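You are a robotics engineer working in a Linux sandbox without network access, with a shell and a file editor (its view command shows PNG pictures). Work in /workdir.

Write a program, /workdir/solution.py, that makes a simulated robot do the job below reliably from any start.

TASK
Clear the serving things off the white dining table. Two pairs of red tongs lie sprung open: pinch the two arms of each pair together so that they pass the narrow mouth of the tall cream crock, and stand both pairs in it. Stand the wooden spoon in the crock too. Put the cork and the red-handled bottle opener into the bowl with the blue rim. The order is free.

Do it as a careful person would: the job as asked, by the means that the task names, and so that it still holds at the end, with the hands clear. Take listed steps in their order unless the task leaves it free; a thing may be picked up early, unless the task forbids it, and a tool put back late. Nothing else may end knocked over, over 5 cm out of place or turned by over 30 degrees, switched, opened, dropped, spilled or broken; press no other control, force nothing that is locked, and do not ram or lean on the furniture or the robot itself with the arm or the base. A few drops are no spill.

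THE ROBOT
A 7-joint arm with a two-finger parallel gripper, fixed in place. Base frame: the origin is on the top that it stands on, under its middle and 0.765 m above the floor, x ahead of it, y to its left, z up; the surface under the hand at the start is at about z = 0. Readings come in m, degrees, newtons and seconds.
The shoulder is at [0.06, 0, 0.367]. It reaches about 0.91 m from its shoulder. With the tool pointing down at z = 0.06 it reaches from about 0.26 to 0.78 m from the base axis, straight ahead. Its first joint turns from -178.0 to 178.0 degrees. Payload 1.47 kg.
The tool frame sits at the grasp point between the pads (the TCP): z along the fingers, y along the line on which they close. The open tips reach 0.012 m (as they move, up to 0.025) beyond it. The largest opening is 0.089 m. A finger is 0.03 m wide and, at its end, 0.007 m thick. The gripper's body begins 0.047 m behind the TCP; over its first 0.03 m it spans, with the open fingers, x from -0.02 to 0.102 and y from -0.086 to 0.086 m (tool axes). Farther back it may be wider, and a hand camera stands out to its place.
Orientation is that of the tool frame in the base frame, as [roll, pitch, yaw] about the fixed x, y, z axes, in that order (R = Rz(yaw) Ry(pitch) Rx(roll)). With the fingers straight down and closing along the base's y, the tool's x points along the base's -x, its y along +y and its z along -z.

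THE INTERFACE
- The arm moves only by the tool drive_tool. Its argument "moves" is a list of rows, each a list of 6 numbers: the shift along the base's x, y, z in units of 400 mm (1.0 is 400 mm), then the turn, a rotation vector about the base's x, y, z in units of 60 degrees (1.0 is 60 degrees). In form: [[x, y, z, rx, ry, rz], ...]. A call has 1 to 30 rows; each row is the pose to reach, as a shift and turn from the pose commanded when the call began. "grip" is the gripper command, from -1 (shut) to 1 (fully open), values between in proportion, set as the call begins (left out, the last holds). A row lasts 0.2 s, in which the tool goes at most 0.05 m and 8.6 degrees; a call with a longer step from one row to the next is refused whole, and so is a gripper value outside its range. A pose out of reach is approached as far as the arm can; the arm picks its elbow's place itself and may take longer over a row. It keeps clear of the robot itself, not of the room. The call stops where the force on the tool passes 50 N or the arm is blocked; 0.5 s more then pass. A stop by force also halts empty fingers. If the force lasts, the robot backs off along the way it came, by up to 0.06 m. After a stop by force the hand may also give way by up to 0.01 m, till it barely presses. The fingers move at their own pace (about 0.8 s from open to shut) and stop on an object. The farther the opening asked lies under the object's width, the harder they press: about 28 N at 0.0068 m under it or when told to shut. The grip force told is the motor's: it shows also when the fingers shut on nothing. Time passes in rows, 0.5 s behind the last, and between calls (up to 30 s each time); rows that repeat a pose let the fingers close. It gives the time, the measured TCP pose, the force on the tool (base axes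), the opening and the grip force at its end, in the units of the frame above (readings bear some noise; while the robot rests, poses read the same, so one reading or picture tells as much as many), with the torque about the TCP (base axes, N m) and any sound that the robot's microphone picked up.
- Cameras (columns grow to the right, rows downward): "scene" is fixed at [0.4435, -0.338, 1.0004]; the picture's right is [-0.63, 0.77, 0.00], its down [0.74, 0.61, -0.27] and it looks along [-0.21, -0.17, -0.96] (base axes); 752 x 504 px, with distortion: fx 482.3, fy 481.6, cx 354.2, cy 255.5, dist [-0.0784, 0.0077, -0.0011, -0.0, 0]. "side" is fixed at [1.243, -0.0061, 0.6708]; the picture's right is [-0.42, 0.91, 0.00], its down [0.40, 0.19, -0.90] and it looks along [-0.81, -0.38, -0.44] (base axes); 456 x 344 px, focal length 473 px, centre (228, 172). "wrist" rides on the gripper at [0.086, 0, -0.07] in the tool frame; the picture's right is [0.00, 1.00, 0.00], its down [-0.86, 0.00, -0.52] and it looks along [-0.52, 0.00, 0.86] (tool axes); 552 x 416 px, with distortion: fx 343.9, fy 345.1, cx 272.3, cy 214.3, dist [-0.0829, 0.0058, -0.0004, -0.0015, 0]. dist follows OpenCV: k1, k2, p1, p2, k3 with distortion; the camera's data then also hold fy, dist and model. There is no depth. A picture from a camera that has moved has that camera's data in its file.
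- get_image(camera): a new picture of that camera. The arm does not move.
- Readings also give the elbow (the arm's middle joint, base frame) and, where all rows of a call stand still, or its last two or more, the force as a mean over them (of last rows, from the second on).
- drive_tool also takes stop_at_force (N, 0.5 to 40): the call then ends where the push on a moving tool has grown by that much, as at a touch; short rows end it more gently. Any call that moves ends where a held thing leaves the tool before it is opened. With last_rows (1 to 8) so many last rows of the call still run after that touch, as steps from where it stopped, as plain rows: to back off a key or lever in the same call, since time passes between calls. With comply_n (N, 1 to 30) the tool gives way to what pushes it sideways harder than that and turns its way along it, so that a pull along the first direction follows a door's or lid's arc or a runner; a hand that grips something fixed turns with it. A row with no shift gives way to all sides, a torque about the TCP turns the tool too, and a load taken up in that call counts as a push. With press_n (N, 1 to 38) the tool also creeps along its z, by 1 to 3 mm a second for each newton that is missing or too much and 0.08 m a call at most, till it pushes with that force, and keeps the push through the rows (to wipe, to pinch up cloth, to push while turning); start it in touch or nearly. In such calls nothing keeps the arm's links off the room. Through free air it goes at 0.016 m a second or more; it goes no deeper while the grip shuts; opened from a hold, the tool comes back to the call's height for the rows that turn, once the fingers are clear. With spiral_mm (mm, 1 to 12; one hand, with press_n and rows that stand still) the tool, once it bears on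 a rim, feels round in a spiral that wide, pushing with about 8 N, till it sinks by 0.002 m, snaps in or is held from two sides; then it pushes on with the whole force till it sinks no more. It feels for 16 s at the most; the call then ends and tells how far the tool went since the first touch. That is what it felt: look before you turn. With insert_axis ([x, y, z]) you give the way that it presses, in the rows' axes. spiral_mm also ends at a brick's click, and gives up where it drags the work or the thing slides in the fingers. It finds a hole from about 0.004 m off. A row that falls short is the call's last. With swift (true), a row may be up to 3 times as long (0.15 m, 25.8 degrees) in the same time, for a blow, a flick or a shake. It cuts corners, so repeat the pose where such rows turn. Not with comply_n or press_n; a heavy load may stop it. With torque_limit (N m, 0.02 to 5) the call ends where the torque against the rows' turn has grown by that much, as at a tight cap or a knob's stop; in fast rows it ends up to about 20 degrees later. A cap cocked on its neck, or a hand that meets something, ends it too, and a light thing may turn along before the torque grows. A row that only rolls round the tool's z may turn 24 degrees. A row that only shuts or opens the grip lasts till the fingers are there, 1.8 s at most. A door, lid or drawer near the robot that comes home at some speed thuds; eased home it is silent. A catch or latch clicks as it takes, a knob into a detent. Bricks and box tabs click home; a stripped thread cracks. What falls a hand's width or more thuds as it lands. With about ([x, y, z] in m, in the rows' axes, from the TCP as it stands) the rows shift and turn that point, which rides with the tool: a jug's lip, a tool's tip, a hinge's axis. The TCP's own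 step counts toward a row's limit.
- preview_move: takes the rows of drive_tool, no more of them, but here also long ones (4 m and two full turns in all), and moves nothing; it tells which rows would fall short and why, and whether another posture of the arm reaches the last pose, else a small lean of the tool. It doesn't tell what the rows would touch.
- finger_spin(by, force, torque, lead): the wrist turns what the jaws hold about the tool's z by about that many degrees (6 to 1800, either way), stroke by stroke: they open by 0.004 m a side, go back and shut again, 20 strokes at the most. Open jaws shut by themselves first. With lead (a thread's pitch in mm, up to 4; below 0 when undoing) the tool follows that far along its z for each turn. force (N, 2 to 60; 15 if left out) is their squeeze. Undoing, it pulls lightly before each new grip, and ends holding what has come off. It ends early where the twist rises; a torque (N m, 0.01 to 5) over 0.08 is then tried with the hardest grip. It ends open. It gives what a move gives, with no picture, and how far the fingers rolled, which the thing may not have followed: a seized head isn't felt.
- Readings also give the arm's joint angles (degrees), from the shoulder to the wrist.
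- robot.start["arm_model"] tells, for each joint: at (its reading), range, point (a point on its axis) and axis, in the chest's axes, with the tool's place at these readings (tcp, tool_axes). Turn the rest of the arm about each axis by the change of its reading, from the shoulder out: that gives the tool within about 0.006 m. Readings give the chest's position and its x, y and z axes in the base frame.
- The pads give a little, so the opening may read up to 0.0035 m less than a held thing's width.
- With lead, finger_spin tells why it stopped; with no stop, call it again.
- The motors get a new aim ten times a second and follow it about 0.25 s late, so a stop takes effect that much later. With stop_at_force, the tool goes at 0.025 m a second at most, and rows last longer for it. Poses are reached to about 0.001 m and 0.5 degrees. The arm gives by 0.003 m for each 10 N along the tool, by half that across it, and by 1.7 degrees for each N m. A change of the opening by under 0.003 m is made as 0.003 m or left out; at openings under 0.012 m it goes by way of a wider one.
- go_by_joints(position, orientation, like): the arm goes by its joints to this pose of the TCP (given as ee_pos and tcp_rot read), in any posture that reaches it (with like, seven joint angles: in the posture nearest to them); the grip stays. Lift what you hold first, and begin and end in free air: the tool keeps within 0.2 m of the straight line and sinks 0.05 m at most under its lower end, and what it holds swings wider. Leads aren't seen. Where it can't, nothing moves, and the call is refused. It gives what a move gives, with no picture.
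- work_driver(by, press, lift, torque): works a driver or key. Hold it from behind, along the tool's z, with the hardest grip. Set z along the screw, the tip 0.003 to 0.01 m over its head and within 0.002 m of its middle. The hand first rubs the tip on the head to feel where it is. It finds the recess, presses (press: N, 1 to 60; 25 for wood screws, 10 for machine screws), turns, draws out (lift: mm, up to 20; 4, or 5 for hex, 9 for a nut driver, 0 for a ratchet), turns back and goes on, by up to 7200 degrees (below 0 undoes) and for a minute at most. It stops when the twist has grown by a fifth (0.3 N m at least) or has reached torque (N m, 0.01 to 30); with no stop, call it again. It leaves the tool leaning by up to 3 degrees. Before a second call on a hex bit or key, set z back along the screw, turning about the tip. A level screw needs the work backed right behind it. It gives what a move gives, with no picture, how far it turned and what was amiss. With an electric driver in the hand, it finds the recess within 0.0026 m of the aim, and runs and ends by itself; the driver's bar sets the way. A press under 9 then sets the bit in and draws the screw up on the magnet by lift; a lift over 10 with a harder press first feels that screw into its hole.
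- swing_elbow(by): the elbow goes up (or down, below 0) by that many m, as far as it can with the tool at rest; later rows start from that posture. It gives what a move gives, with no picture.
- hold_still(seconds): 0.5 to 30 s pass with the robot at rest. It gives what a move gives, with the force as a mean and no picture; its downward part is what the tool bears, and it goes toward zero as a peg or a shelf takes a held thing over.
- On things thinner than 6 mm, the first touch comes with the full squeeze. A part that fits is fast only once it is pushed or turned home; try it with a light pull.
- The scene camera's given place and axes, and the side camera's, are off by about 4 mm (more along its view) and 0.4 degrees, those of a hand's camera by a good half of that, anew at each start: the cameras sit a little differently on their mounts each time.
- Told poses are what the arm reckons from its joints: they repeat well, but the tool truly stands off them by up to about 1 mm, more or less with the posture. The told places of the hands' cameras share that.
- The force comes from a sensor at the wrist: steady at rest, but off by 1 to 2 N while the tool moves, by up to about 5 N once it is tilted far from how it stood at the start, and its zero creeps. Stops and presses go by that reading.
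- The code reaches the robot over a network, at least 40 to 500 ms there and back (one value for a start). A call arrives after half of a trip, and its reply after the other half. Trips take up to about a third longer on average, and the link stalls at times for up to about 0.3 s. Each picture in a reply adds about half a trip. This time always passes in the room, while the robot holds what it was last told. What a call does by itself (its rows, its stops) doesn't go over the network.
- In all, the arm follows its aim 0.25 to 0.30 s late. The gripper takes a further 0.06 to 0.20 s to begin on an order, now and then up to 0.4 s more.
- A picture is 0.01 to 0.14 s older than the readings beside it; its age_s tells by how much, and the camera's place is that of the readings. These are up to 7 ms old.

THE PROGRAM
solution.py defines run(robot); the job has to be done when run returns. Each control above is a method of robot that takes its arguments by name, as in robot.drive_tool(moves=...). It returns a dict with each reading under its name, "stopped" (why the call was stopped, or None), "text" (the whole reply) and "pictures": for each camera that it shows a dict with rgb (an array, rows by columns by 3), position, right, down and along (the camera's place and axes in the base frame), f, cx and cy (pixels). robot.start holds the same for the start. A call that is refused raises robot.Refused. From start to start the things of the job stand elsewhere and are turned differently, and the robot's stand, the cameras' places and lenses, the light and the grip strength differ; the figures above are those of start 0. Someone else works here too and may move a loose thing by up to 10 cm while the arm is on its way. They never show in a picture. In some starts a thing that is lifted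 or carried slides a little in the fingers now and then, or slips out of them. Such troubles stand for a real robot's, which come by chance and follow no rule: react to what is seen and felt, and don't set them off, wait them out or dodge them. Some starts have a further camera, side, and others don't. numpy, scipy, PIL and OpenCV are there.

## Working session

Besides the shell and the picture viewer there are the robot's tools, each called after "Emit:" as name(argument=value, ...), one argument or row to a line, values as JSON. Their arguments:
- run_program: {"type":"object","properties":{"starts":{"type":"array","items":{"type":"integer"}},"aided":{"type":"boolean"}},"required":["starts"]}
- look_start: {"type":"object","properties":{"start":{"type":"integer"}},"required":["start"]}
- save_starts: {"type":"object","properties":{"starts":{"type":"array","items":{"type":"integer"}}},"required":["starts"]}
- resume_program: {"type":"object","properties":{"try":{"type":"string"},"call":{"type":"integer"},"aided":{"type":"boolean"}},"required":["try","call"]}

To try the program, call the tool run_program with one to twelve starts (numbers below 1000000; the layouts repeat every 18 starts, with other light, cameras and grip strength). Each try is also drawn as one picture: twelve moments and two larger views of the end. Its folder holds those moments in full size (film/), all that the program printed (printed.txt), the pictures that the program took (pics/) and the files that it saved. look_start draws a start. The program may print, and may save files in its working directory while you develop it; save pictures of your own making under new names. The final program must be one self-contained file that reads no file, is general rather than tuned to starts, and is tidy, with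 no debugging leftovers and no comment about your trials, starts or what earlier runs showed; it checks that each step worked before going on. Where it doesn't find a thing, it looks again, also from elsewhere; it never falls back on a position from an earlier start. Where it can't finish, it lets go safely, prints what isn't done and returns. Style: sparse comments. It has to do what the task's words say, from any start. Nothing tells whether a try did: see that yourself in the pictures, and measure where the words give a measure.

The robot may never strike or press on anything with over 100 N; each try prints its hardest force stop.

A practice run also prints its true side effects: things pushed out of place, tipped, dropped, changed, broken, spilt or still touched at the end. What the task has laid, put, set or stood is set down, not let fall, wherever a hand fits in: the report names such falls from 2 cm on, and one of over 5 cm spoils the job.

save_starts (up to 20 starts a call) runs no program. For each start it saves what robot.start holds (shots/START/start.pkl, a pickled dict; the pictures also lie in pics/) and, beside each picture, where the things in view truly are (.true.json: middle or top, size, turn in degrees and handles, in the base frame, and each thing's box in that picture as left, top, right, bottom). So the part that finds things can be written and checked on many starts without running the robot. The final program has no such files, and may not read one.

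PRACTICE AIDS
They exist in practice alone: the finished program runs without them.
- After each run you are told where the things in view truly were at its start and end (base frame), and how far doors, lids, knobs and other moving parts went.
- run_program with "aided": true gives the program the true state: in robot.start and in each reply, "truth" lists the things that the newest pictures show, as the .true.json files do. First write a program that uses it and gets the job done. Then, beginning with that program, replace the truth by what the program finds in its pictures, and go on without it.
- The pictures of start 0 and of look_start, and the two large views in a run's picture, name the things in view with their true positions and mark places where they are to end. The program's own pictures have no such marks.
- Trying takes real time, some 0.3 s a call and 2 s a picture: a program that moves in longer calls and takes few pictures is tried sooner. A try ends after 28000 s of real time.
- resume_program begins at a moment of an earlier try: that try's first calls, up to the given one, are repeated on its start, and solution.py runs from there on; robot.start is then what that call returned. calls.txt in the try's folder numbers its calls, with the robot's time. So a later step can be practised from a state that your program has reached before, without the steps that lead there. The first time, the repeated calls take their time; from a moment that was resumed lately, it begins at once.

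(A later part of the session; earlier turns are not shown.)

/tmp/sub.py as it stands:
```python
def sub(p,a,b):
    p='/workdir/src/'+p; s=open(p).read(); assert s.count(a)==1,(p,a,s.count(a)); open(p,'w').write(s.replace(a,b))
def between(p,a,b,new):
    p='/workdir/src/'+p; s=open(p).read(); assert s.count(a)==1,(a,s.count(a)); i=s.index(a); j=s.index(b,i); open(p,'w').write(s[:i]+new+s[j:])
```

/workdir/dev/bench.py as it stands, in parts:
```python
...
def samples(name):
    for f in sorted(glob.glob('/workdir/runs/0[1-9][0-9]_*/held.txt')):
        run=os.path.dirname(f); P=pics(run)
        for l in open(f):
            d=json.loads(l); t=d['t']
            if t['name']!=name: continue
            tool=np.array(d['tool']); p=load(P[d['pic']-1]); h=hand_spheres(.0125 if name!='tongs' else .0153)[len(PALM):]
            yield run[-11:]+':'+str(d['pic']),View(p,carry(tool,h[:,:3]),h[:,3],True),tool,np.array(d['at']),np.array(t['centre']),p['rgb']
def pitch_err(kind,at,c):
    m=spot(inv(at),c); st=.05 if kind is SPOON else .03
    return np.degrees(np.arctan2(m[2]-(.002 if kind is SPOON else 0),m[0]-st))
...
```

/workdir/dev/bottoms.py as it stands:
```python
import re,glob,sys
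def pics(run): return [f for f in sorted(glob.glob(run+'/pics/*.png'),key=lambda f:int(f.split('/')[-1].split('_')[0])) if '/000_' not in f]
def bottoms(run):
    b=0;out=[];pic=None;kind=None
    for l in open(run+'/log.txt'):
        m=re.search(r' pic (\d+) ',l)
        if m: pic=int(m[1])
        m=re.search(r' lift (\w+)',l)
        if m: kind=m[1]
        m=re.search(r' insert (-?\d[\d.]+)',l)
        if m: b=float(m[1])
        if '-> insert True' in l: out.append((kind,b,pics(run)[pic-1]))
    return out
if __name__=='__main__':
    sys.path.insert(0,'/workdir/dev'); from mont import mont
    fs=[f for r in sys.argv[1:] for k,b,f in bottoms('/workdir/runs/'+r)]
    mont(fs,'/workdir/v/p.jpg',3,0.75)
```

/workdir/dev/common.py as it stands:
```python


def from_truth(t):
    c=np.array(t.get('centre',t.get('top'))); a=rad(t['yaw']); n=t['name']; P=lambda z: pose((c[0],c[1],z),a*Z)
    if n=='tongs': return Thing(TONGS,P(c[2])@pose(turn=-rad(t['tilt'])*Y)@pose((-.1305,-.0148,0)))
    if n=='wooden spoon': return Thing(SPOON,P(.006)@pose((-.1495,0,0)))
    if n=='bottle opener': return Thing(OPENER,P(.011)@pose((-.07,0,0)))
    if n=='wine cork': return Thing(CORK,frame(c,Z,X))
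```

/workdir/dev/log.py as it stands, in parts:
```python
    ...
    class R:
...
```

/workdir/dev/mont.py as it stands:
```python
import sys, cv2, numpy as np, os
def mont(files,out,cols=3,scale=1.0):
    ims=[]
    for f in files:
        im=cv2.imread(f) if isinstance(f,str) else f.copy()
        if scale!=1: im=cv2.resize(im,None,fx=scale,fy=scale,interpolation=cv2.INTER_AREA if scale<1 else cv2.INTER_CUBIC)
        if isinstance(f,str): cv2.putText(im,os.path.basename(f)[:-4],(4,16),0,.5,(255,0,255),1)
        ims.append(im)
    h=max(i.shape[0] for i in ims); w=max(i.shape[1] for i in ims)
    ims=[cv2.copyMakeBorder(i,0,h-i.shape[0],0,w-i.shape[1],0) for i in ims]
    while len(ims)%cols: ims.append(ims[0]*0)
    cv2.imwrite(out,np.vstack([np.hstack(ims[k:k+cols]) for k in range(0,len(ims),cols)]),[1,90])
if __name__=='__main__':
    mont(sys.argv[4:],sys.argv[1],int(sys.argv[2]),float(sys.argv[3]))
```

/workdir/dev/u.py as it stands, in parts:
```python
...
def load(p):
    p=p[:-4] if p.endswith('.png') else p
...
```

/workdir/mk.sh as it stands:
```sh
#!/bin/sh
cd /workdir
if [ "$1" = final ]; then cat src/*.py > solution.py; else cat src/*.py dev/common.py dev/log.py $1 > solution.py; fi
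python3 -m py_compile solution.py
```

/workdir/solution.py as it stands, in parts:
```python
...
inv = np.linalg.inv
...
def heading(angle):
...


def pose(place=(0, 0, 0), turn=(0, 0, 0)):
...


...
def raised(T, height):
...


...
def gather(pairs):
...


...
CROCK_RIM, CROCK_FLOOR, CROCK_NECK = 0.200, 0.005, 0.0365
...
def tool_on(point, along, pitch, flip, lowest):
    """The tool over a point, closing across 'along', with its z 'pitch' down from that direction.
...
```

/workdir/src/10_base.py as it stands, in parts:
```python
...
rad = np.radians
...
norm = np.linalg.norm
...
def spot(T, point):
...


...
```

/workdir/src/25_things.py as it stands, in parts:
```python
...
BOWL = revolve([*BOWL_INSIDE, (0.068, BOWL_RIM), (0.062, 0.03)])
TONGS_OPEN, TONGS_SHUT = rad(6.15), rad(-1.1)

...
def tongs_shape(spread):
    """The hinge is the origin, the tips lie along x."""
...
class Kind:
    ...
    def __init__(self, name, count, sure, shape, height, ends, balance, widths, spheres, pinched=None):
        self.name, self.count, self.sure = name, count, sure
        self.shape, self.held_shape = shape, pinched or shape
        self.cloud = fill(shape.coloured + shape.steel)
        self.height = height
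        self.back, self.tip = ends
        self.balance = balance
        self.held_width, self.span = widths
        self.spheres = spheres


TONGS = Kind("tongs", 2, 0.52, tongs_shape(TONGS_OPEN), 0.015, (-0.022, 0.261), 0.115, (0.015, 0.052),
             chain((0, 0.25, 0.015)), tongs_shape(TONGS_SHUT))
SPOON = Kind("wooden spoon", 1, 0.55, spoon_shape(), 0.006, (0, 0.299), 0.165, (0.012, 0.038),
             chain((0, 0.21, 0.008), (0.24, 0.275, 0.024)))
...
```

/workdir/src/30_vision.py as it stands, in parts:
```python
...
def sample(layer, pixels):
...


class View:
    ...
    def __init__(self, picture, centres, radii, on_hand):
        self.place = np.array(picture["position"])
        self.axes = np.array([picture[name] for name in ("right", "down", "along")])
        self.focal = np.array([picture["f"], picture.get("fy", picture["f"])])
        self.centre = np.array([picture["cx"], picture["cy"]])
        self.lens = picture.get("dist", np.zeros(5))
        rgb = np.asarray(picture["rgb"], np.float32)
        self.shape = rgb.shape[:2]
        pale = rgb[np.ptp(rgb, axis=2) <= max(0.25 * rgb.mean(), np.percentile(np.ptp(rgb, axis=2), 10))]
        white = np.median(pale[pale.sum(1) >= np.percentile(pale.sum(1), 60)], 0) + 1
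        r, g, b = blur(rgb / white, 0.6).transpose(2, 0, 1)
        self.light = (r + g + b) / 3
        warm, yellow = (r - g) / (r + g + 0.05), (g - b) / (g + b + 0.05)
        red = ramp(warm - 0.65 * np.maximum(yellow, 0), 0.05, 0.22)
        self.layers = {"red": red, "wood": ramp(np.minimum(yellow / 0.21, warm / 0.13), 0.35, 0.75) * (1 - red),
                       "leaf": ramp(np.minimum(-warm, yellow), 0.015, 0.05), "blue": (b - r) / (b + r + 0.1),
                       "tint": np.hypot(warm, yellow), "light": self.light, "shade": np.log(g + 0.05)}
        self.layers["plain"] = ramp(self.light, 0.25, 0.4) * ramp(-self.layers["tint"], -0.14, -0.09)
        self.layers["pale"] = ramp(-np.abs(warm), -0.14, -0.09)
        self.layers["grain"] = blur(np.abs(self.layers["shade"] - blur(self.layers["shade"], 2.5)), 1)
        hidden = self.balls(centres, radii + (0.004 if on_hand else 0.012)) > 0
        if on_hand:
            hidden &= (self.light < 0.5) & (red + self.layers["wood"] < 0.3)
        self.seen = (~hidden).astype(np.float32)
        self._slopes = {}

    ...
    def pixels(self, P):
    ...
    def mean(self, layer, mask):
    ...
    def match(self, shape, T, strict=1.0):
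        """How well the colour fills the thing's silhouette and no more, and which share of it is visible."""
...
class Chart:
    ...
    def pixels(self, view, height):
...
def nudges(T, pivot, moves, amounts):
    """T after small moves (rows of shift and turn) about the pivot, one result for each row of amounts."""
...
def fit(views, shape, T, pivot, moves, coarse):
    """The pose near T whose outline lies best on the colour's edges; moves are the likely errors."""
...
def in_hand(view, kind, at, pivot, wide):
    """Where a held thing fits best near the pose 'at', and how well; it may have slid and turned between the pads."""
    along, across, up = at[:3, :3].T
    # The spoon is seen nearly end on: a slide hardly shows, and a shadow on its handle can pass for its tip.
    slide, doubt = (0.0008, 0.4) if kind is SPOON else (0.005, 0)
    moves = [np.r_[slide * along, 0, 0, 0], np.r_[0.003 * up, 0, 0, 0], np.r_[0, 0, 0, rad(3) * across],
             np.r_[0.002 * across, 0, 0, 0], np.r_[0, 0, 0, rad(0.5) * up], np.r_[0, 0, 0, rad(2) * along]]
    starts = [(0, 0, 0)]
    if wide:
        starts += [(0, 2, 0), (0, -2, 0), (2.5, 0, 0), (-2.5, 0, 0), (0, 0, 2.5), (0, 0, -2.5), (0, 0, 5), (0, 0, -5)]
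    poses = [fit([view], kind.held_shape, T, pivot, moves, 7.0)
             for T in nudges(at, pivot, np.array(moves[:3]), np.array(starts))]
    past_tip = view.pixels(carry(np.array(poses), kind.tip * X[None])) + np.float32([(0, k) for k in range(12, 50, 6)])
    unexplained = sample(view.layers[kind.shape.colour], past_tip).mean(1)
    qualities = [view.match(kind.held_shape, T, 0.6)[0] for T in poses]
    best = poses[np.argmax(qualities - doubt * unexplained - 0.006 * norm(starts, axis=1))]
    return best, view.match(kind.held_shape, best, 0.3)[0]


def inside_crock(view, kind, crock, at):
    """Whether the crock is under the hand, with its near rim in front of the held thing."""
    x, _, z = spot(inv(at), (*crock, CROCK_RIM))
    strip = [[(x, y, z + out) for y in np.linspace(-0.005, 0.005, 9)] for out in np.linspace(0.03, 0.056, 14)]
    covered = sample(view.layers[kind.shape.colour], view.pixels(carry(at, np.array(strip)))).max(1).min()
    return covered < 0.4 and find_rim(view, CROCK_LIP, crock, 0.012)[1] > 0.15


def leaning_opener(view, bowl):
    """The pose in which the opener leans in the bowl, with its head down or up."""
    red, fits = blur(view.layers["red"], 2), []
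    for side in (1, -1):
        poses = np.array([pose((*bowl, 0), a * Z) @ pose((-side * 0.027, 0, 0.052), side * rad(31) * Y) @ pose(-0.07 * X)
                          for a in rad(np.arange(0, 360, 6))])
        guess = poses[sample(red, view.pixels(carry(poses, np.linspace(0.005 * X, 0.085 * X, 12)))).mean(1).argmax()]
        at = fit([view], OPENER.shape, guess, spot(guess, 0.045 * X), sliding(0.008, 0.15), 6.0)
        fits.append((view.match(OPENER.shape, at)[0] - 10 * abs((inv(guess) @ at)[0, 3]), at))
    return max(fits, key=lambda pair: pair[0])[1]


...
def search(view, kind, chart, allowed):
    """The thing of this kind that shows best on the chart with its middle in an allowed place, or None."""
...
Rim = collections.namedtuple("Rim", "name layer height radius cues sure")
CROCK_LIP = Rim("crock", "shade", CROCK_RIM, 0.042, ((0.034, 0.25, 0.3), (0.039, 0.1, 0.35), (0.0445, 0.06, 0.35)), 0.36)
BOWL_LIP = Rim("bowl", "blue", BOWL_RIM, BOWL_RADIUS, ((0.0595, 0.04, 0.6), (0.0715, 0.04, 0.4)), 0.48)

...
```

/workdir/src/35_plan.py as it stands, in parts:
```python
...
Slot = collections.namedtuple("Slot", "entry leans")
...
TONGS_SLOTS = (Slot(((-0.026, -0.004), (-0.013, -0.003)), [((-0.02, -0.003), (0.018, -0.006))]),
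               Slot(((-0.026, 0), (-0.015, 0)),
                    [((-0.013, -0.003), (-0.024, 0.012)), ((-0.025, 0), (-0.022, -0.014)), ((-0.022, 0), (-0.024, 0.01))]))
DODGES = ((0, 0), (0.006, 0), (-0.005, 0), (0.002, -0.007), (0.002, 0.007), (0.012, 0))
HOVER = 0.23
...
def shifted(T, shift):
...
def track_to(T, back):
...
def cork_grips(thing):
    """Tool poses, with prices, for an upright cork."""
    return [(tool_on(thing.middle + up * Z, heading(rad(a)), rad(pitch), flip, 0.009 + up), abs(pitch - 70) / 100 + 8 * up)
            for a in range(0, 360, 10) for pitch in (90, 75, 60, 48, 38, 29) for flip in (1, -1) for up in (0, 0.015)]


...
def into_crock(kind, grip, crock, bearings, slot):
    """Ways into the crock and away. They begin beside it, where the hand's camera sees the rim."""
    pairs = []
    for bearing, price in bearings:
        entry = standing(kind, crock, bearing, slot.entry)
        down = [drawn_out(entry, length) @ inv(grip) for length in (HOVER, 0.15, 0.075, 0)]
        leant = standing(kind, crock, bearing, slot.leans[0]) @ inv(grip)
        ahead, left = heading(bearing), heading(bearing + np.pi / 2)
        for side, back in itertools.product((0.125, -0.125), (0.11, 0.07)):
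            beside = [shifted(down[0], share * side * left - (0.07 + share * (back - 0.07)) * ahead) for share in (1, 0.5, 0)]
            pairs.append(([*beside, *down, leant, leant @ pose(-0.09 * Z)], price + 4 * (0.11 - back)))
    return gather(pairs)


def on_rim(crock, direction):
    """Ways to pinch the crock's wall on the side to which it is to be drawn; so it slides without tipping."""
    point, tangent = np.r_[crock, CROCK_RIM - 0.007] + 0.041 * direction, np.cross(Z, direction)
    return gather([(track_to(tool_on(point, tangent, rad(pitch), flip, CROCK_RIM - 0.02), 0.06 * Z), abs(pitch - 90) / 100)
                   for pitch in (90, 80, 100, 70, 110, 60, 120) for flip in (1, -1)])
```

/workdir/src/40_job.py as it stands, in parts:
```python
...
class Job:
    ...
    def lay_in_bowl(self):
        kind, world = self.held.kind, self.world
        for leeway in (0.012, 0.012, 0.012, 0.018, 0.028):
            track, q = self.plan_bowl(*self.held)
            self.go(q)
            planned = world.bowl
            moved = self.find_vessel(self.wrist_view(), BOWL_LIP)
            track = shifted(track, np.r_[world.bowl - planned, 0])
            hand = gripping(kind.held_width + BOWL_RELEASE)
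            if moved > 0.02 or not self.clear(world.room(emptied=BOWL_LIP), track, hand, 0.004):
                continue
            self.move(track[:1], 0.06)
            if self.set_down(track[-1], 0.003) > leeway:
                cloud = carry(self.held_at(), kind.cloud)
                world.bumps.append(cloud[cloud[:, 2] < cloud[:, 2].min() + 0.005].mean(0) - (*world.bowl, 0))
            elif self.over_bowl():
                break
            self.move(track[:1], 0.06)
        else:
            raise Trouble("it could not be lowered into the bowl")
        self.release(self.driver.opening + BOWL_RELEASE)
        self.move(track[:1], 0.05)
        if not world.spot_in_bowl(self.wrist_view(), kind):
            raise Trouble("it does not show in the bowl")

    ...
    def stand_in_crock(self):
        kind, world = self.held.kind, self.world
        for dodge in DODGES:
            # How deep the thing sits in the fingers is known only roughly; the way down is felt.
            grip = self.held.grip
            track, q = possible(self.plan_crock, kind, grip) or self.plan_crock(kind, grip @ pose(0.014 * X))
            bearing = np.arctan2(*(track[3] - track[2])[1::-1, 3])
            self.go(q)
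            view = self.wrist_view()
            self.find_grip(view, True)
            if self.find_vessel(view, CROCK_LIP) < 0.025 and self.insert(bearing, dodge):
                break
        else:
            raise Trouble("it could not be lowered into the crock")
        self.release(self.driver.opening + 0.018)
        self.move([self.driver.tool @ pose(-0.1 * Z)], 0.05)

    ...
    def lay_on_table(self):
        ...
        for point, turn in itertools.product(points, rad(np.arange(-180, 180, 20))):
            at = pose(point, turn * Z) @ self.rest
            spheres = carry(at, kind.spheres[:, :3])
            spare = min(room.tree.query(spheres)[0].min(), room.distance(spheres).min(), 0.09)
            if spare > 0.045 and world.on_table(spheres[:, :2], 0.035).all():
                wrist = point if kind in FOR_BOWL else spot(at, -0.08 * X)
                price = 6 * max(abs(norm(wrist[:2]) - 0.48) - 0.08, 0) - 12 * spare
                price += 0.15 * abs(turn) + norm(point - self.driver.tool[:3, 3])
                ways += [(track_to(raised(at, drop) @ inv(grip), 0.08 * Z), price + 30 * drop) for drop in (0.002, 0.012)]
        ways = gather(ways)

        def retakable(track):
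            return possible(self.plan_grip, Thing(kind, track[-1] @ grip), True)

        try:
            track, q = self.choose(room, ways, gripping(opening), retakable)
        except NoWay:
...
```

View /workdir/v/p.jpg

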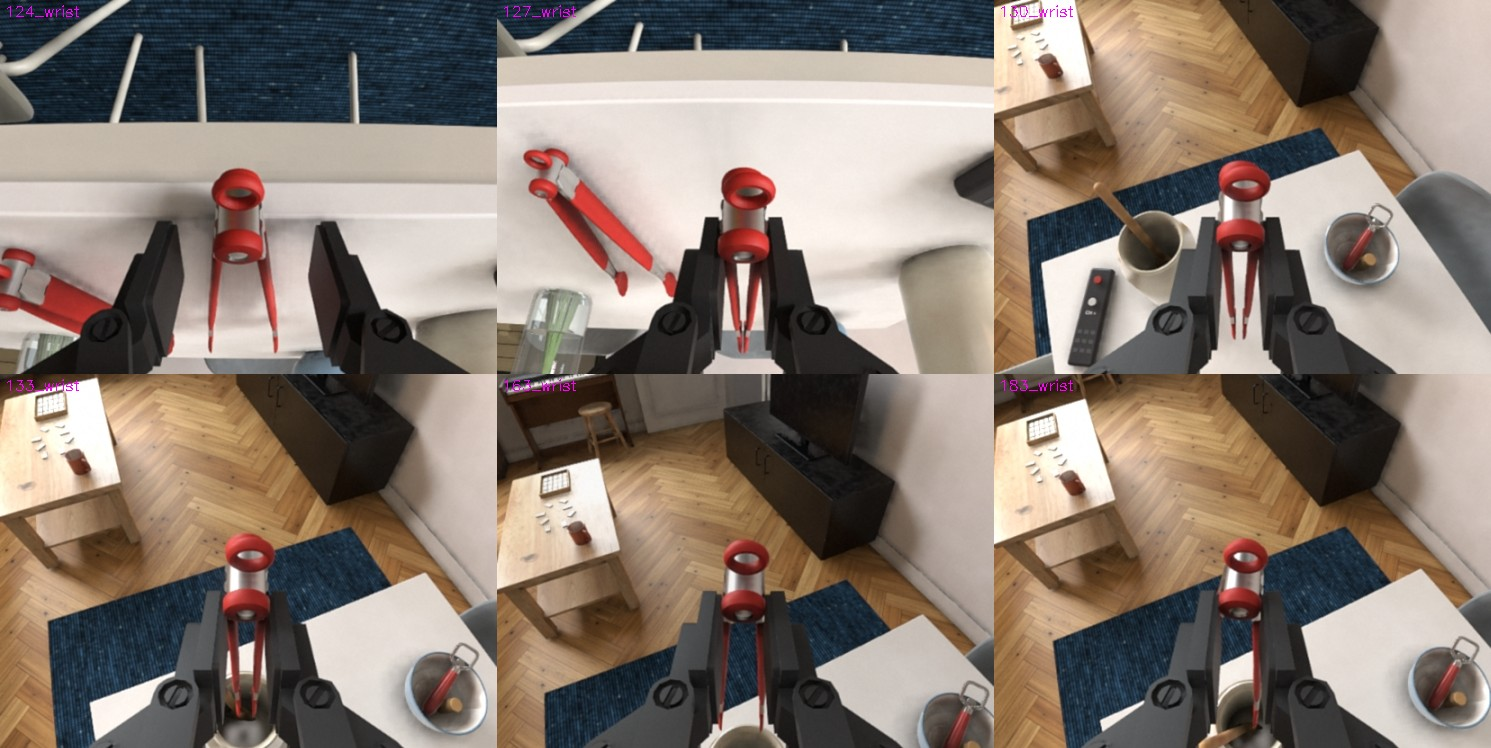

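```bash
cd /workdir && cat dev/bench.py; cat dev/p.py
```

```text
"""In-hand benchmark: python3 dev/bench.py kind sigma_deg"""
import sys
exec(open('/workdir/dev/h.py').read())
from bottoms import pics
def samples(name):
    for f in sorted(glob.glob('/workdir/runs/0[1-9][0-9]_*/held.txt')):
        run=os.path.dirname(f); P=pics(run)
        for l in open(f):
            d=json.loads(l); t=d['t']
            if t['name']!=name: continue
            tool=np.array(d['tool']); p=load(P[d['pic']-1]); h=hand_spheres(.0125 if name!='tongs' else .0153)[len(PALM):]
            yield run[-11:]+':'+str(d['pic']),View(p,carry(tool,h[:,:3]),h[:,3],True),tool,np.array(d['at']),np.array(t['centre']),p['rgb']
def pitch_err(kind,at,c):
    m=spot(inv(at),c); st=.05 if kind is SPOON else .03
    return np.degrees(np.arctan2(m[2]-(.002 if kind is SPOON else 0),m[0]-st))
if __name__=='__main__':
    kind=SPOON if sys.argv[1]=='s' else TONGS; rng=np.random.default_rng(0); out=[]
    for tag,v,tool,at,c,rgb in samples(kind.name):
        pivot=spot(tool,np.array([0.008,0,0.018])); e=pitch_err(kind,at,c)
        good=about(pivot,-rad(e)*at[:3,1])@at if abs(e)>8 else at
        row=[]
        for off in eval(sys.argv[2]):
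            g=about(pivot,rad(off)*good[:3,1])@good
            r,q=in_hand(v,kind,g,spot(tool,.01*Z),True); row.append((pitch_err(kind,r,c),q))
        out.append(row)
        if max(abs(r[0]) for r in row)>5 or min(r[1] for r in row)<.5: print(tag,f'logged {e:.0f}',np.round(row,2).tolist(),flush=True)
    out=np.array(out); print(len(out),'median',np.median(out[...,0],0),'p95',np.percentile(np.abs(out[...,0]),95,0),'minq',out[...,1].min(0))
"""python3 dev/p.py run cols scale picnumbers... -> v/p.jpg"""
import sys,glob
sys.path.insert(0,'/workdir/dev')
from mont import mont
run=glob.glob(f'/workdir/runs/{sys.argv[1]}')[0]
fs=[f for f in sorted(glob.glob(run+'/pics/*.png'),key=lambda f:int(f.split('/')[-1].split('_')[0])) if '/000_' not in f]
mont([fs[int(n)-1 if int(n)>0 else int(n)] for n in sys.argv[4:]],'/workdir/v/p.jpg',int(sys.argv[2]),float(sys.argv[3]))
```

```bash
cd /workdir && cat > /tmp/b.py <<'E'
import sys
sys.argv=['x']
src=open('/workdir/dev/bench.py').read().split("if __name__")[0]
exec(src)
from multiprocessing import Pool
S=list(samples('tongs'))
print(len(S))
shapes=[tongs_shape(rad(a)) for a in (-1.1,0.3,1.8)]
def f(k):
    cv2.setNumThreads(1)
    tag,v,tool,at,c,rgb=S[k]; row=[]
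    for sh in shapes:
        TONGS.held_shape=sh
        r,q=in_hand(v,TONGS,at,spot(tool,.01*Z),True)
        row.append((pitch_err(TONGS,r,c),q,v.match(sh,r,.6)[0]))
    return tag,pitch_err(TONGS,at,c),row
with Pool(os.cpu_count()) as p: R=p.map(f,range(len(S)))
pickle.dump(R,open('/tmp/R.pkl','wb'))
e0=np.array([r[1] for r in R]); A=np.array([r[2] for r in R]); b=A[:,:,2].argmax(1); eb=A[np.arange(len(A)),b,0]
print('logged med',np.median(e0),'p95',np.percentile(abs(e0-np.median(e0)),95),'best med',np.median(eb),np.percentile(abs(eb-np.median(eb)),95),np.bincount(b))
for r,bb,e in zip(R,b,eb):
    if bb or abs(e)>4 or abs(r[1])>4: print(r[0],f'{r[1]:.1f}',bb,np.round(r[2],2).tolist())
E
nproc; time python3 /tmp/b.py
```

```text
2
268
Still running in the background as job /tmp/bash_jobs.1000/7e7f7b8e84cc (pid 6550).
```

```bash
J=/tmp/bash_jobs.1000/7e7f7b8e84cc; ls $J; cat $J/rc $J/stdout $J/stderr 2>/dev/null; ps aux | grep b.py | head
```

```text
pid
stderr
stdout
waiter
2
268
agent     6702  1.4  0.0   4320   360 ?        S    05:17   0:00 grep b.py
```

```bash
kill -- -$(cat /tmp/bash_jobs.1000/7e7f7b8e84cc/pid); sleep 2; cd /workdir && cat > /tmp/b.py <<'E'
import sys,os
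os.environ['OMP_NUM_THREADS']=os.environ['OPENBLAS_NUM_THREADS']='1'
part=int(sys.argv[1])
exec(open('/workdir/dev/bench.py').read().split("if __name__")[0].replace("0[1-9][0-9]_*","02[2-4]_*"))
cv2.setNumThreads(1)
shapes=[tongs_shape(rad(a)) for a in (-1.1,0.3,1.8)]
R=[]
for k,(tag,v,tool,at,c,rgb) in enumerate(samples('tongs')):
    if k%2!=part: continue
    row=[]
    for sh in shapes:
        TONGS.held_shape=sh
        r,q=in_hand(v,TONGS,at,spot(tool,.01*Z),True)
        row.append((pitch_err(TONGS,r,c),q,v.match(sh,r,.6)[0]))
    R.append((tag,pitch_err(TONGS,at,c),row)); pickle.dump(R,open(f'/tmp/R{part}.pkl','wb'))
E
cat > /tmp/b2.py <<'E'
import pickle,numpy as np
R=sorted(sum([pickle.load(open(f'/tmp/R{p}.pkl','rb')) for p in (0,1)],[]))
e0=np.array([r[1] for r in R]); A=np.array([r[2] for r in R]); b=A[:,:,2].argmax(1); eb=A[np.arange(len(A)),b,0]
print(len(R),'logged med',np.median(e0),'p95',np.percentile(abs(e0-np.median(e0)),95),'best med',np.median(eb),np.percentile(abs(eb-np.median(eb)),95),np.bincount(b))
for r,bb,e in zip(R,b,eb):
    if bb or abs(e)>4 or abs(r[1])>4: print(r[0],f'{r[1]:.1f}',bb,np.round(r[2],2).tolist())
E
time (timeout 540 python3 /tmp/b.py 0 & timeout 540 python3 /tmp/b.py 1; wait); python3 /tmp/b2.py
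```

```text
143 logged med 0.031134525977747192 p95 5.178764596351494 best med 0.7215764766241461 4.970413144954185 [110  23  10]
022_start51:29 -4.3 1 [[-4.59, 0.82, 0.78], [2.45, 0.85, 0.79], [-0.81, 0.84, 0.78]]
022_start51:30 -3.6 1 [[-1.95, 0.81, 0.79], [4.58, 0.85, 0.83], [11.97, 0.81, 0.73]]
022_start51:31 -3.1 1 [[-4.22, 0.82, 0.8], [4.3, 0.85, 0.81], [13.83, 0.81, 0.74]]
022_start56:32 -1.8 1 [[-0.91, 0.94, 0.91], [-1.47, 0.94, 0.91], [-0.65, 0.93, 0.9]]
022_start56:33 -1.6 2 [[-1.74, 0.9, 0.84], [-2.59, 0.9, 0.85], [-2.54, 0.91, 0.86]]
022_start75:39 -1.3 1 [[-1.43, 0.83, 0.81], [5.7, 0.86, 0.84], [2.66, 0.79, 0.74]]
022_start93:31 -1.7 1 [[-1.56, 0.85, 0.85], [4.75, 0.88, 0.86], [2.48, 0.83, 0.79]]
024_start22:36 2.3 1 [[2.08, 0.81, 0.81], [9.48, 0.85, 0.83], [9.06, 0.83, 0.8]]
024_start29:28 -4.6 1 [[-4.67, 0.76, 0.75], [5.61, 0.85, 0.84], [2.61, 0.83, 0.8]]
024_start29:29 -7.8 1 [[-8.92, 0.73, 0.71], [1.27, 0.87, 0.86], [12.64, 0.81, 0.76]]
024_start29:30 -7.2 1 [[-7.12, 0.71, 0.69], [1.45, 0.86, 0.85], [3.91, 0.82, 0.78]]
024_start29:31 -9.4 1 [[-8.56, 0.7, 0.68], [1.32, 0.85, 0.85], [9.69, 0.81, 0.77]]
024_start29:32 -7.9 1 [[-6.45, 0.71, 0.69], [1.49, 0.85, 0.84], [11.89, 0.83, 0.79]]
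024_start29:33 -9.2 1 [[-10.06, 0.71, 0.69], [0.93, 0.85, 0.85], [2.49, 0.83, 0.79]]
024_start29:34 -12.3 2 [[2.3, 0.63, 0.6], [2.02, 0.66, 0.64], [2.53, 0.76, 0.73]]
024_start29:35 -7.7 2 [[2.96, 0.65, 0.62], [1.55, 0.68, 0.66], [1.79, 0.81, 0.78]]
024_start29:36 2.2 2 [[2.21, 0.65, 0.62], [1.84, 0.69, 0.66], [2.08, 0.75, 0.72]]
024_start29:37 1.6 2 [[1.59, 0.65, 0.62], [1.69, 0.67, 0.65], [2.13, 0.76, 0.74]]
024_start29:38 2.4 2 [[2.84, 0.67, 0.65], [2.42, 0.68, 0.66], [2.95, 0.71, 0.69]]
024_start29:39 1.9 2 [[1.51, 0.64, 0.62], [2.19, 0.7, 0.69], [3.16, 0.79, 0.77]]
024_start29:50 -2.0 1 [[-1.93, 0.78, 0.74], [7.7, 0.84, 0.8], [2.24, 0.83, 0.79]]
024_start29:51 -2.2 1 [[-2.57, 0.83, 0.81], [6.25, 0.86, 0.83], [-1.04, 0.84, 0.81]]
024_start29:52 -4.5 0 [[-4.5, 0.82, 0.77], [7.99, 0.83, 0.74], [13.89, 0.81, 0.72]]
024_start31:27 1.2 2 [[1.4, 0.89, 0.85], [0.96, 0.88, 0.85], [1.59, 0.91, 0.87]]
024_start31:28 0.1 2 [[0.06, 0.87, 0.83], [-0.35, 0.88, 0.85], [0.62, 0.9, 0.86]]
024_start31:29 -0.9 1 [[-1.0, 0.88, 0.83], [-1.04, 0.89, 0.85], [0.74, 0.88, 0.82]]
024_start31:35 -0.3 1 [[-0.38, 0.83, 0.81], [6.49, 0.85, 0.82], [0.26, 0.85, 0.81]]
024_start32:34 -3.6 2 [[-3.34, 0.83, 0.8], [5.7, 0.85, 0.82], [0.39, 0.88, 0.83]]
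024_start34:35 -0.6 1 [[-0.37, 0.83, 0.8], [6.3, 0.85, 0.8], [0.46, 0.82, 0.76]]
024_start34:36 -5.2 1 [[-5.79, 0.77, 0.76], [4.6, 0.86, 0.85], [-0.2, 0.82, 0.79]]
024_start34:37 -1.2 1 [[-0.74, 0.77, 0.71], [-1.42, 0.83, 0.76], [5.14, 0.81, 0.75]]
024_start51:27 -3.2 1 [[-3.21, 0.83, 0.79], [3.8, 0.86, 0.8], [1.16, 0.82, 0.76]]
024_start51:28 -1.9 1 [[-1.96, 0.83, 0.82], [4.62, 0.86, 0.84], [-0.9, 0.84, 0.8]]
024_start75:35 -1.5 1 [[-1.17, 0.83, 0.82], [5.89, 0.86, 0.83], [0.57, 0.87, 0.83]]
real	2m23.632s
user	4m32.487s
sys	0m9.403s
```

```bash
cd /workdir && sed -i 's/for a in (-1.1,0.3,1.8)/for a in (-1.1,-0.7,-0.3,0.2,0.9,1.8)/' /tmp/b.py && time (timeout 560 python3 /tmp/b.py 0 & timeout 560 python3 /tmp/b.py 1; wait); cat > /tmp/b2.py <<'E'
import pickle,numpy as np
R=sorted(sum([pickle.load(open(f'/tmp/R{p}.pkl','rb')) for p in (0,1)],[]))
A=np.array([r[2] for r in R]); n=np.arange(len(A))
print(len(A),'closed only: rms',A[:,0,0].std().round(2),np.percentile(abs(A[:,0,0]),[90,97,100]).round(1))
for idx in ([0,1,2,3,4,5],[0,1,3,5],[0,2,4],[0,1,2,4],[0,2,3,5]):
  for pen in (0,.01,.02,.03,.045):
    sp=np.array([-1.1,-0.7,-0.3,0.2,0.9,1.8])[idx]
    b=(A[:,idx,2]-pen*np.minimum(sp+1.1,1.5)).argmax(1); e=A[:,idx,0][n,b]
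    print(idx,pen,'mean',e.mean().round(2),'sd',e.std().round(2),np.percentile(abs(e),[90,97,100]).round(1),np.bincount(b))
E
python3 /tmp/b2.py
```

```text
143 closed only: rms 2.23 [ 2.8  6.3 10.1]
[0, 1, 2, 3, 4, 5] 0 mean 0.85 sd 1.5 [ 2.4  2.8 10.7] [63 46 15  5  6  8]
[0, 1, 2, 3, 4, 5] 0.01 mean 0.72 sd 1.3 [2.3 2.8 6.2] [73 38 15  4  5  8]
[0, 1, 2, 3, 4, 5] 0.02 mean 0.62 sd 1.19 [2.2 2.6 3.2] [86 31 11  3  5  7]
[0, 1, 2, 3, 4, 5] 0.03 mean 0.58 sd 1.21 [2.2 2.6 3.2] [98 26  8  2  4  5]
[0, 1, 2, 3, 4, 5] 0.045 mean 0.49 sd 1.29 [2.2 2.7 4.5] [108  19   5   2   4   5]
[0, 1, 3, 5] 0 mean 0.76 sd 1.41 [2.4 3.1 6.2] [64 57 14  8]
[0, 1, 3, 5] 0.01 mean 0.69 sd 1.38 [2.3 2.9 6.2] [76 48 11  8]
[0, 1, 3, 5] 0.02 mean 0.56 sd 1.23 [2.2 2.7 3.8] [87 40  9  7]
[0, 1, 3, 5] 0.03 mean 0.5 sd 1.23 [2.2 2.7 3.8] [98 33  7  5]
[0, 1, 3, 5] 0.045 mean 0.44 sd 1.29 [2.2 2.8 4.5] [109  23   6   5]
[0, 2, 4] 0 mean 0.71 sd 1.56 [ 2.3  2.9 10.7] [103  25  15]
[0, 2, 4] 0.01 mean 0.58 sd 1.3 [2.2 2.7 5.2] [107  22  14]
[0, 2, 4] 0.02 mean 0.54 sd 1.22 [2.2 2.5 2.9] [112  18  13]
[0, 2, 4] 0.03 mean 0.47 sd 1.27 [2.2 2.5 4.5] [118  14  11]
[0, 2, 4] 0.045 mean 0.44 sd 1.29 [2.2 2.5 4.5] [123  11   9]
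[0, 1, 2, 4] 0 mean 0.79 sd 1.47 [ 2.4  2.8 10.7] [64 47 17 15]
[0, 1, 2, 4] 0.01 mean 0.67 sd 1.22 [2.3 2.7 3.9] [74 39 16 14]
[0, 1, 2, 4] 0.02 mean 0.62 sd 1.2 [2.2 2.6 2.9] [87 31 12 13]
[0, 1, 2, 4] 0.03 mean 0.58 sd 1.21 [2.2 2.6 2.8] [98 26  8 11]
[0, 1, 2, 4] 0.045 mean 0.49 sd 1.29 [2.2 2.6 4.5] [110  19   5   9]
[0, 2, 3, 5] 0 mean 0.72 sd 1.49 [2.2 3.  8.9] [101  22  12   8]
[0, 2, 3, 5] 0.01 mean 0.59 sd 1.36 [2.2 2.9 6.2] [106  21   8   8]
[0, 2, 3, 5] 0.02 mean 0.52 sd 1.19 [2.1 2.5 3.2] [112  17   7   7]
[0, 2, 3, 5] 0.03 mean 0.43 sd 1.26 [2.1 2.5 4.5] [118  14   6   5]
[0, 2, 3, 5] 0.045 mean 0.41 sd 1.27 [2.1 2.5 4.5] [122  11   5   5]
real	4m14.569s
user	8m6.301s
sys	0m18.345s
```

```bash
cd /workdir && cat > /tmp/e.py <<'E'
exec(open('/tmp/sub.py').read())
between('30_vision.py','''    moves = [np.r_[slide * along''','''def inside_crock''','''    moves = np.array([np.r_[slide * along, 0, 0, 0], np.r_[0.003 * up, 0, 0, 0], np.r_[0, 0, 0, rad(3) * across],
                      np.r_[0.002 * across, 0, 0, 0], np.r_[0, 0, 0, rad(0.5) * up], np.r_[0, 0, 0, rad(2) * along]])
    starts = [(0, 0, 0)]
    if wide:
        starts += [(0, 2, 0), (0, -2, 0), (2.5, 0, 0), (-2.5, 0, 0), (0, 0, 2.5), (0, 0, -2.5), (0, 0, 5), (0, 0, -5)]
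    fits = []
    for (rank, shape), start in itertools.product(enumerate(kind.held_shapes), starts):
        T = fit([view], shape, nudges(at, pivot, moves[:3], np.array([start]))[0], pivot, moves, 7.0)
        past_tip = view.pixels(spot(T, kind.tip * X)) + np.float32([(0, k) for k in range(12, 50, 6)])
        odds = 0.006 * norm(start) + 0.009 * rank + doubt * sample(view.layers[shape.colour], past_tip).mean()
        fits.append((view.match(shape, T, 0.6)[0] - odds, shape, T))
    _, shape, T = max(fits, key=lambda candidate: candidate[0])
    return T, view.match(shape, T, 0.3)[0]


''')
sub('25_things.py',"self.shape, self.held_shape = shape, pinched or shape","self.shape, self.held_shapes = shape, pinched or [shape]")
sub('25_things.py',"tongs_shape(TONGS_SHUT))","[tongs_shape(spread) for spread in TONGS_PINCHED])")
sub('25_things.py',"TONGS_OPEN, TONGS_SHUT = rad(6.15), rad(-1.1)","TONGS_OPEN, TONGS_PINCHED = rad(6.15), rad([-1.1, -0.7, -0.3, 0.9])")
E
python3 /tmp/e.py && grep -n held_shape src/*.py; python3 - <<'E'
import glob,re,collections
C=collections.Counter()
for f in sorted(glob.glob('/workdir/runs/0[12][0-9]_*/log.txt')):
    n=0
    for l in open(f):
        if re.search(r'c\d+ +stand_in_crock$',l): n=0
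        if '-> insert' in l:
            n+=1
            if 'True' in l: C[n]+=1; (n>1) and print(f,n)
        if 'could not be lowered into the crock' in l and 'stand_in' in l: C['fail']+=1; print(f,'fail')
print(C)
E
cat > /tmp/b.py <<'E'
import sys,os
os.environ['OMP_NUM_THREADS']=os.environ['OPENBLAS_NUM_THREADS']='1'
exec(open('/workdir/dev/bench.py').read().split("if __name__")[0].replace("0[1-9][0-9]_*","024_*"))
cv2.setNumThreads(1)
kind=TONGS if sys.argv[1]=='t' else SPOON; E=[]; t0=time.time()
for k,(tag,v,tool,at,c,rgb) in enumerate(samples(kind.name)):
    r,q=in_hand(v,kind,at,spot(tool,.01*Z),True); e=pitch_err(kind,r,c); E.append((e,q))
    if abs(e)>3.5 or q<.7: print(tag,round(e,1),round(q,2))
E=np.array(E); print(kind.name,len(E),E.mean(0),E.std(0),(time.time()-t0)/len(E))
E
timeout 500 python3 /tmp/b.py t & timeout 500 python3 /tmp/b.py s; wait
```

```text
src/25_things.py:71:        self.shape, self.held_shapes = shape, pinched or [shape]
src/30_vision.py:221:    for (rank, shape), start in itertools.product(enumerate(kind.held_shapes), starts):
/workdir/runs/012_start15/log.txt fail
/workdir/runs/012_start2/log.txt 2
/workdir/runs/012_start6/log.txt 2
/workdir/runs/017_start24/log.txt 2
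/workdir/runs/024_start29/log.txt fail
Counter({1: 137, 2: 3, 'fail': 2})
024_start22:21 3.9 0.76
024_start22:22 5.0 0.79
024_start34:22 -0.3 0.67
024_start69:28 4.0 0.75
024_start69:29 4.0 0.79
wooden spoon 36 [1.5158 0.8202] [1.4786 0.078 ] 0.3979601992501153
024_start29:36 2.2 0.69
tongs 88 [0.8521 0.8565] [1.1438 0.0482] 2.4734399860555474
```

```bash
cd /workdir && cat > /tmp/e.py <<'E'
exec(open('/tmp/sub.py').read())
sub('35_plan.py',"DODGES = ((0, 0), (0.006, 0), (-0.005, 0), (0.002, -0.007), (0.002, 0.007), (0.012, 0))","DODGES = ((0, 0), (0.006, 0), (-0.005, 0), (0.002, -0.007))")
E
python3 /tmp/e.py; grep -H "held thing left" runs/0[12]*/log.txt | sed 's/  */ /g' | cut -c1-170; echo; cat runs/0[12]*/printed.txt | sed 's/(.*//' | sort | uniq -c | sort -rn | head -30; ls -d runs/0[12]* | wc -l
```

```text
runs/012_start6/log.txt: 213.4 c111 drive_tool stopped in row 7: the held thing left th p [ 0.262 -0.5042 0.0994] w 0.0 F [0.0, -0.1, -0.3]
runs/017_start40/log.txt: 156.2 c80 drive_tool stopped in row 5: the held thing left th p [ 0.2539 -0.51 0.0842] w 0.0 F [1.0, 0.0, -0.7]
runs/017_start7/log.txt: 222.4 c104 drive_tool stopped in row 6: the held thing left th p [ 0.2553 -0.5091 0.0983] w 0.0 F [0.7, -0.3, 0.1]
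runs/024_start29/log.txt: 371.2 c158 drive_tool stopped in row 18: the held thing left t p [ 0.418 -0.3478 0.1959] w 0.0 F [-0.3, 0.0, 0.0]

     45 All done.
      9 tongs: the arm does not keep to its way
      8 None
      7 cork: it is not where it was seen
      4 [
      3 wooden spoon: the arm cannot get there
      3 wooden spoon: it slipped out of the fingers
      2 tongs: it could not be lowered into the crock
      2 route [[-12.0, 0.0, -20.0, 112.0, -69.0, 54.0, 96.0], [-50.0, -0.0, 19.0, 112.0, -69.0, 54.0, 96.0]]
      2 held 0.0154 [
      2 bottle opener: the arm cannot get there
      1 up [ 0.2547 -0.5092  0.0281] 0.038 [ 0.7 -0.2  0.3] [-0.01, 0.09, -0.05] None
      1 up 0.02 w 0.0087 F [ 0.1 -0.1 -6.6] [0.1, -0.12, 0.0] [{'top': [0.442, -0.582, 0.021], 'yaw': 59.0}, {'centre': [0.425, -0.582, 0.115], 'yaw': 59.0, 'tilt': 10, 'foot_top_z': [0.003, 0.228]}]
      1 up 0.012 w 0.0092 F [-0.7  0.2 -3.3] [0.05, 0.22, -0.04] [{'top': [0.435, -0.578, 0.012], 'yaw': 58.0}, {'centre': [0.422, -0.58, 0.107], 'yaw': 58.0, 'tilt': 8, 'foot_top_z': [-0.004, 0.217]}]
      1 up 0.006 w 0.0101 F [-0.8 -0.2 -1.9] [-0.07, 0.33, 0.0] [{'top': [0.421, -0.579, 0.008], 'yaw': 59.0}, {'centre': [0.414, -0.581, 0.104], 'yaw': 59.0, 'tilt': 4, 'foot_top_z': [-0.002, 0.209]}]
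      1 up 0.003 w 0.0109 F [-0.9 -0.2 -2. ] [-0.03, 0.32, 0.0] [{'top': [0.411, -0.581, 0.006], 'yaw': 58.0}, {'centre': [0.409, -0.581, 0.101], 'yaw': 58.0, 'tilt': 1, 'foot_top_z': [0.0, 0.203]}]
      1 the arm does not keep to its way
      1 start w 0.0888 F [ 0.5 -0.3  0.6] [0.08, 0.05, -0.04] [{'top': [0.402, -0.581, 0.005], 'yaw': 55.0}, {'centre': [0.402, -0.581, 0.101], 'yaw': 55.0, 'tilt': 0, 'foot_top_z': [0.0, 0.201]}]
      1 solution.py:1747: RuntimeWarning: invalid value encountered in arcsin
      1 shut w 0.0109 F [-1.8 -1.5  0.3] [-0.06, 0.45, 0.13] [{'centre': [0.408, -0.582, 0.101], 'yaw': 58.0, 'tilt': 0, 'foot_top_z': [0.0, 0.201]}]
      1 shut [ 0.2552 -0.5095  0.0291] 0.0125 [ 1.4 -0.6  2.4] [-0.07, 0.04, 0.02] None
      1 shut [ 0.1761 -0.5883  0.0259] 0.0118 [0.5 0.3 0.1] 28.0 
      1 route [[-26.0, 71.0, -75.0, 107.0, 78.0, 96.0, 6.0], [-27.0, 23.0, -60.0, 94.0, 22.0, 99.0, 80.0], [-27.0, 1.0, -26.0, 104.0, -16.0, 58.0, 65.0], [-50.0, -0.0, 19.0, 112.0, -69.0, 54.0, 96.0]]
      1 route [[-12.0, 0.0, -19.0, 112.0, -69.0, 54.0, 96.0], [-50.0, -0.0, 19.0, 112.0, -69.0, 54.0, 96.0]]
      1 rest [ 0.2548 -0.5094  0.0282] 0.038 [0.7 0.  0. ] [-0.01, 0.1, -0.05] None
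      1 rest [ 0.2545 -0.5104  0.0298] 0.038 [ 0.4  0.  -0.1] [0.0, 0.05, -0.03] None
      1 open 0.0493 [
      1 open 0.0333 [
      1 lowered w 0.0087 F [ 5.9  2.1 22.1] [0.07, 0.14, -0.01] [{'top': [0.484, -0.569, 0.013], 'yaw': 58.0}, {'centre': [0.468, -0.573, 0.107], 'yaw': 58.0, 'tilt': 10, 'foot_top_z': [-0.005, 0.219]}]
      1 looking round: the arm was stopped 
55
```

```bash
cd /workdir && ./mk.sh final && awk 'length>120{print FILENAME":"FNR": "length}' src/*.py; python3 -m pyflakes solution.py 2>&1 | head; python3 - <<'E'
import ast,re,collections
s=open('/workdir/solution.py').read(); t=ast.parse(s)
names=[]
for n in ast.walk(t):
    if isinstance(n,(ast.FunctionDef,ast.ClassDef)): names.append(n.name)
    if isinstance(n,ast.Name) and isinstance(n.ctx,ast.Store): names.append(n.id)
    if isinstance(n,ast.Attribute) and isinstance(n.ctx,ast.Store): names.append(n.attr)
    if isinstance(n,ast.alias): names.append(n.asname or n.name)
loads=collections.Counter([n.id for n in ast.walk(t) if isinstance(n,ast.Name) and isinstance(n.ctx,ast.Load)]+[n.attr for n in ast.walk(t) if isinstance(n,ast.Attribute) and isinstance(n.ctx,ast.Load)])
print('unused:',sorted({n for n in names if not loads[n]}))
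for f in ast.walk(t):
    if isinstance(f,ast.FunctionDef):
        st={n.id for n in ast.walk(f) if isinstance(n,ast.Name) and isinstance(n.ctx,ast.Store)}|{a.arg for a in f.args.args}
        ld={n.id for n in ast.walk(f) if isinstance(n,ast.Name) and isinstance(n.ctx,ast.Load)}
        if st-ld-{'_','self'}: print(f.name,st-ld-{'_','self'})
print([k for k in ('tint','light','grain','pale','plain','leaf','shade','blue') if s.count('"%s"'%k)<2])
E
```

```text
src/30_vision.py:242: 121
src/30_vision.py:283: 121
src/35_plan.py:12: 123
src/35_plan.py:36: 123
src/35_plan.py:146: 126
src/35_plan.py:154: 123
src/40_job.py:422: 122
python3.13: No module named pyflakes
unused: ['_', '__init__']
stand_in_crock {'world'}
['light']
```

```bash
cd /workdir && cat > /tmp/e.py <<'E'
exec(open('/tmp/sub.py').read())
sub('30_vision.py','''        poses = np.array([pose((*bowl, 0), a * Z) @ pose((-side * 0.027, 0, 0.052), side * rad(31) * Y) @ pose(-0.07 * X)
                          for a in rad(np.arange(0, 360, 6))])
''','''        leaning = pose((-side * 0.027, 0, 0.052), side * rad(31) * Y) @ pose(-0.07 * X)
        poses = np.array([pose((*bowl, 0), a * Z) @ leaning for a in rad(np.arange(0, 360, 6))])
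''')
sub('30_vision.py','''CROCK_LIP = Rim("crock", "shade", CROCK_RIM, 0.042, ((0.034, 0.25, 0.3), (0.039, 0.1, 0.35), (0.0445, 0.06, 0.35)), 0.36)''',
'''CROCK_LIP = Rim("crock", "shade", CROCK_RIM, 0.042,
                ((0.034, 0.25, 0.3), (0.039, 0.1, 0.35), (0.0445, 0.06, 0.35)), 0.36)''')
sub('30_vision.py','''"tint": np.hypot(warm, yellow), "light": self.light, "shade"''','''"tint": np.hypot(warm, yellow), "shade"''')
sub('35_plan.py','''               Slot(((-0.026, 0), (-0.015, 0)),
                    [((-0.013, -0.003), (-0.024, 0.012)), ((-0.025, 0), (-0.022, -0.014)), ((-0.022, 0), (-0.024, 0.01))]))''',
'''               Slot(((-0.026, 0), (-0.015, 0)), [((-0.013, -0.003), (-0.024, 0.012)), ((-0.025, 0), (-0.022, -0.014)),
                                                 ((-0.022, 0), (-0.024, 0.01))]))''')
sub('35_plan.py','''    return [(tool_on(thing.middle + up * Z, heading(rad(a)), rad(pitch), flip, 0.009 + up), abs(pitch - 70) / 100 + 8 * up)
            for a in range(0, 360, 10) for pitch in (90, 75, 60, 48, 38, 29) for flip in (1, -1) for up in (0, 0.015)]''',
'''    choices = itertools.product(range(0, 360, 10), (90, 75, 60, 48, 38, 29), (1, -1), (0, 0.015))
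    return [(tool_on(thing.middle + up * Z, heading(rad(a)), rad(pitch), flip, 0.009 + up),
             abs(pitch - 70) / 100 + 8 * up) for a, pitch, flip, up in choices]''')
sub('35_plan.py','''            beside = [shifted(down[0], share * side * left - (0.07 + share * (back - 0.07)) * ahead) for share in (1, 0.5, 0)]
''','''            beside = [shifted(down[0], shift) for shift in np.linspace(side * left - back * ahead, -0.07 * ahead, 3)]
''')
sub('35_plan.py','''    return gather([(track_to(tool_on(point, tangent, rad(pitch), flip, CROCK_RIM - 0.02), 0.06 * Z), abs(pitch - 90) / 100)
                   for pitch in (90, 80, 100, 70, 110, 60, 120) for flip in (1, -1)])''',
'''    return gather([(track_to(tool_on(point, tangent, rad(90 + lean), flip, CROCK_RIM - 0.02), 0.06 * Z),
                    abs(lean) / 100) for lean in (0, -10, 10, -20, 20, -30, 30) for flip in (1, -1)])''')
sub('40_job.py','''                ways += [(track_to(raised(at, drop) @ inv(grip), 0.08 * Z), price + 30 * drop) for drop in (0.002, 0.012)]''',
'''                ways += [(track_to(raised(at, gap) @ inv(grip), 0.08 * Z), price + 30 * gap) for gap in (0.002, 0.012)]''')
sub('40_job.py','''        kind, world = self.held.kind, self.world
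        for dodge in DODGES:
            # How deep the thing sits in the fingers is known only roughly; the way down is felt.
            grip = self.held.grip
''','''        for dodge in DODGES:
            # How deep the thing sits in the fingers is known only roughly; the way down is felt.
            kind, grip = self.held
''')
E
python3 /tmp/e.py && ./mk.sh final && awk 'length>120{print FILENAME":"FNR": "length}' src/*.py; wc solution.py; grep -n "#" solution.py | grep -v -- '-----' | cut -c1-140; cp solution.py /tmp/final_v1.py
```

```text
 1808 10112 85871 solution.py
90:# Covering spheres in mm: link, x, y, z (from the shoulder, all joints at zero), radius.
98:# In the tool frame: the gripper's body, its plug box and the camera on its stalk.
252:# Each track is a row of tool poses that begins in free air.
768:    # The spoon is seen nearly end on: a slide hardly shows, and a shadow on its handle can pass for its tip.
836:# A cue is a radius that is lower in the layer than the rim, by how much at best, and the cue's weight.
926:# Lines in the crock, by their offsets at the floor and at the rim: ahead of the hand and to its left.
927:# Each thing enters behind the last and is leant forward to keep the mouth free; the second tongs lean
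928:# back and aside, so that the two hinges pass each other.
1555:            # How deep the thing sits in the fingers is known only roughly; the way down is felt.
```

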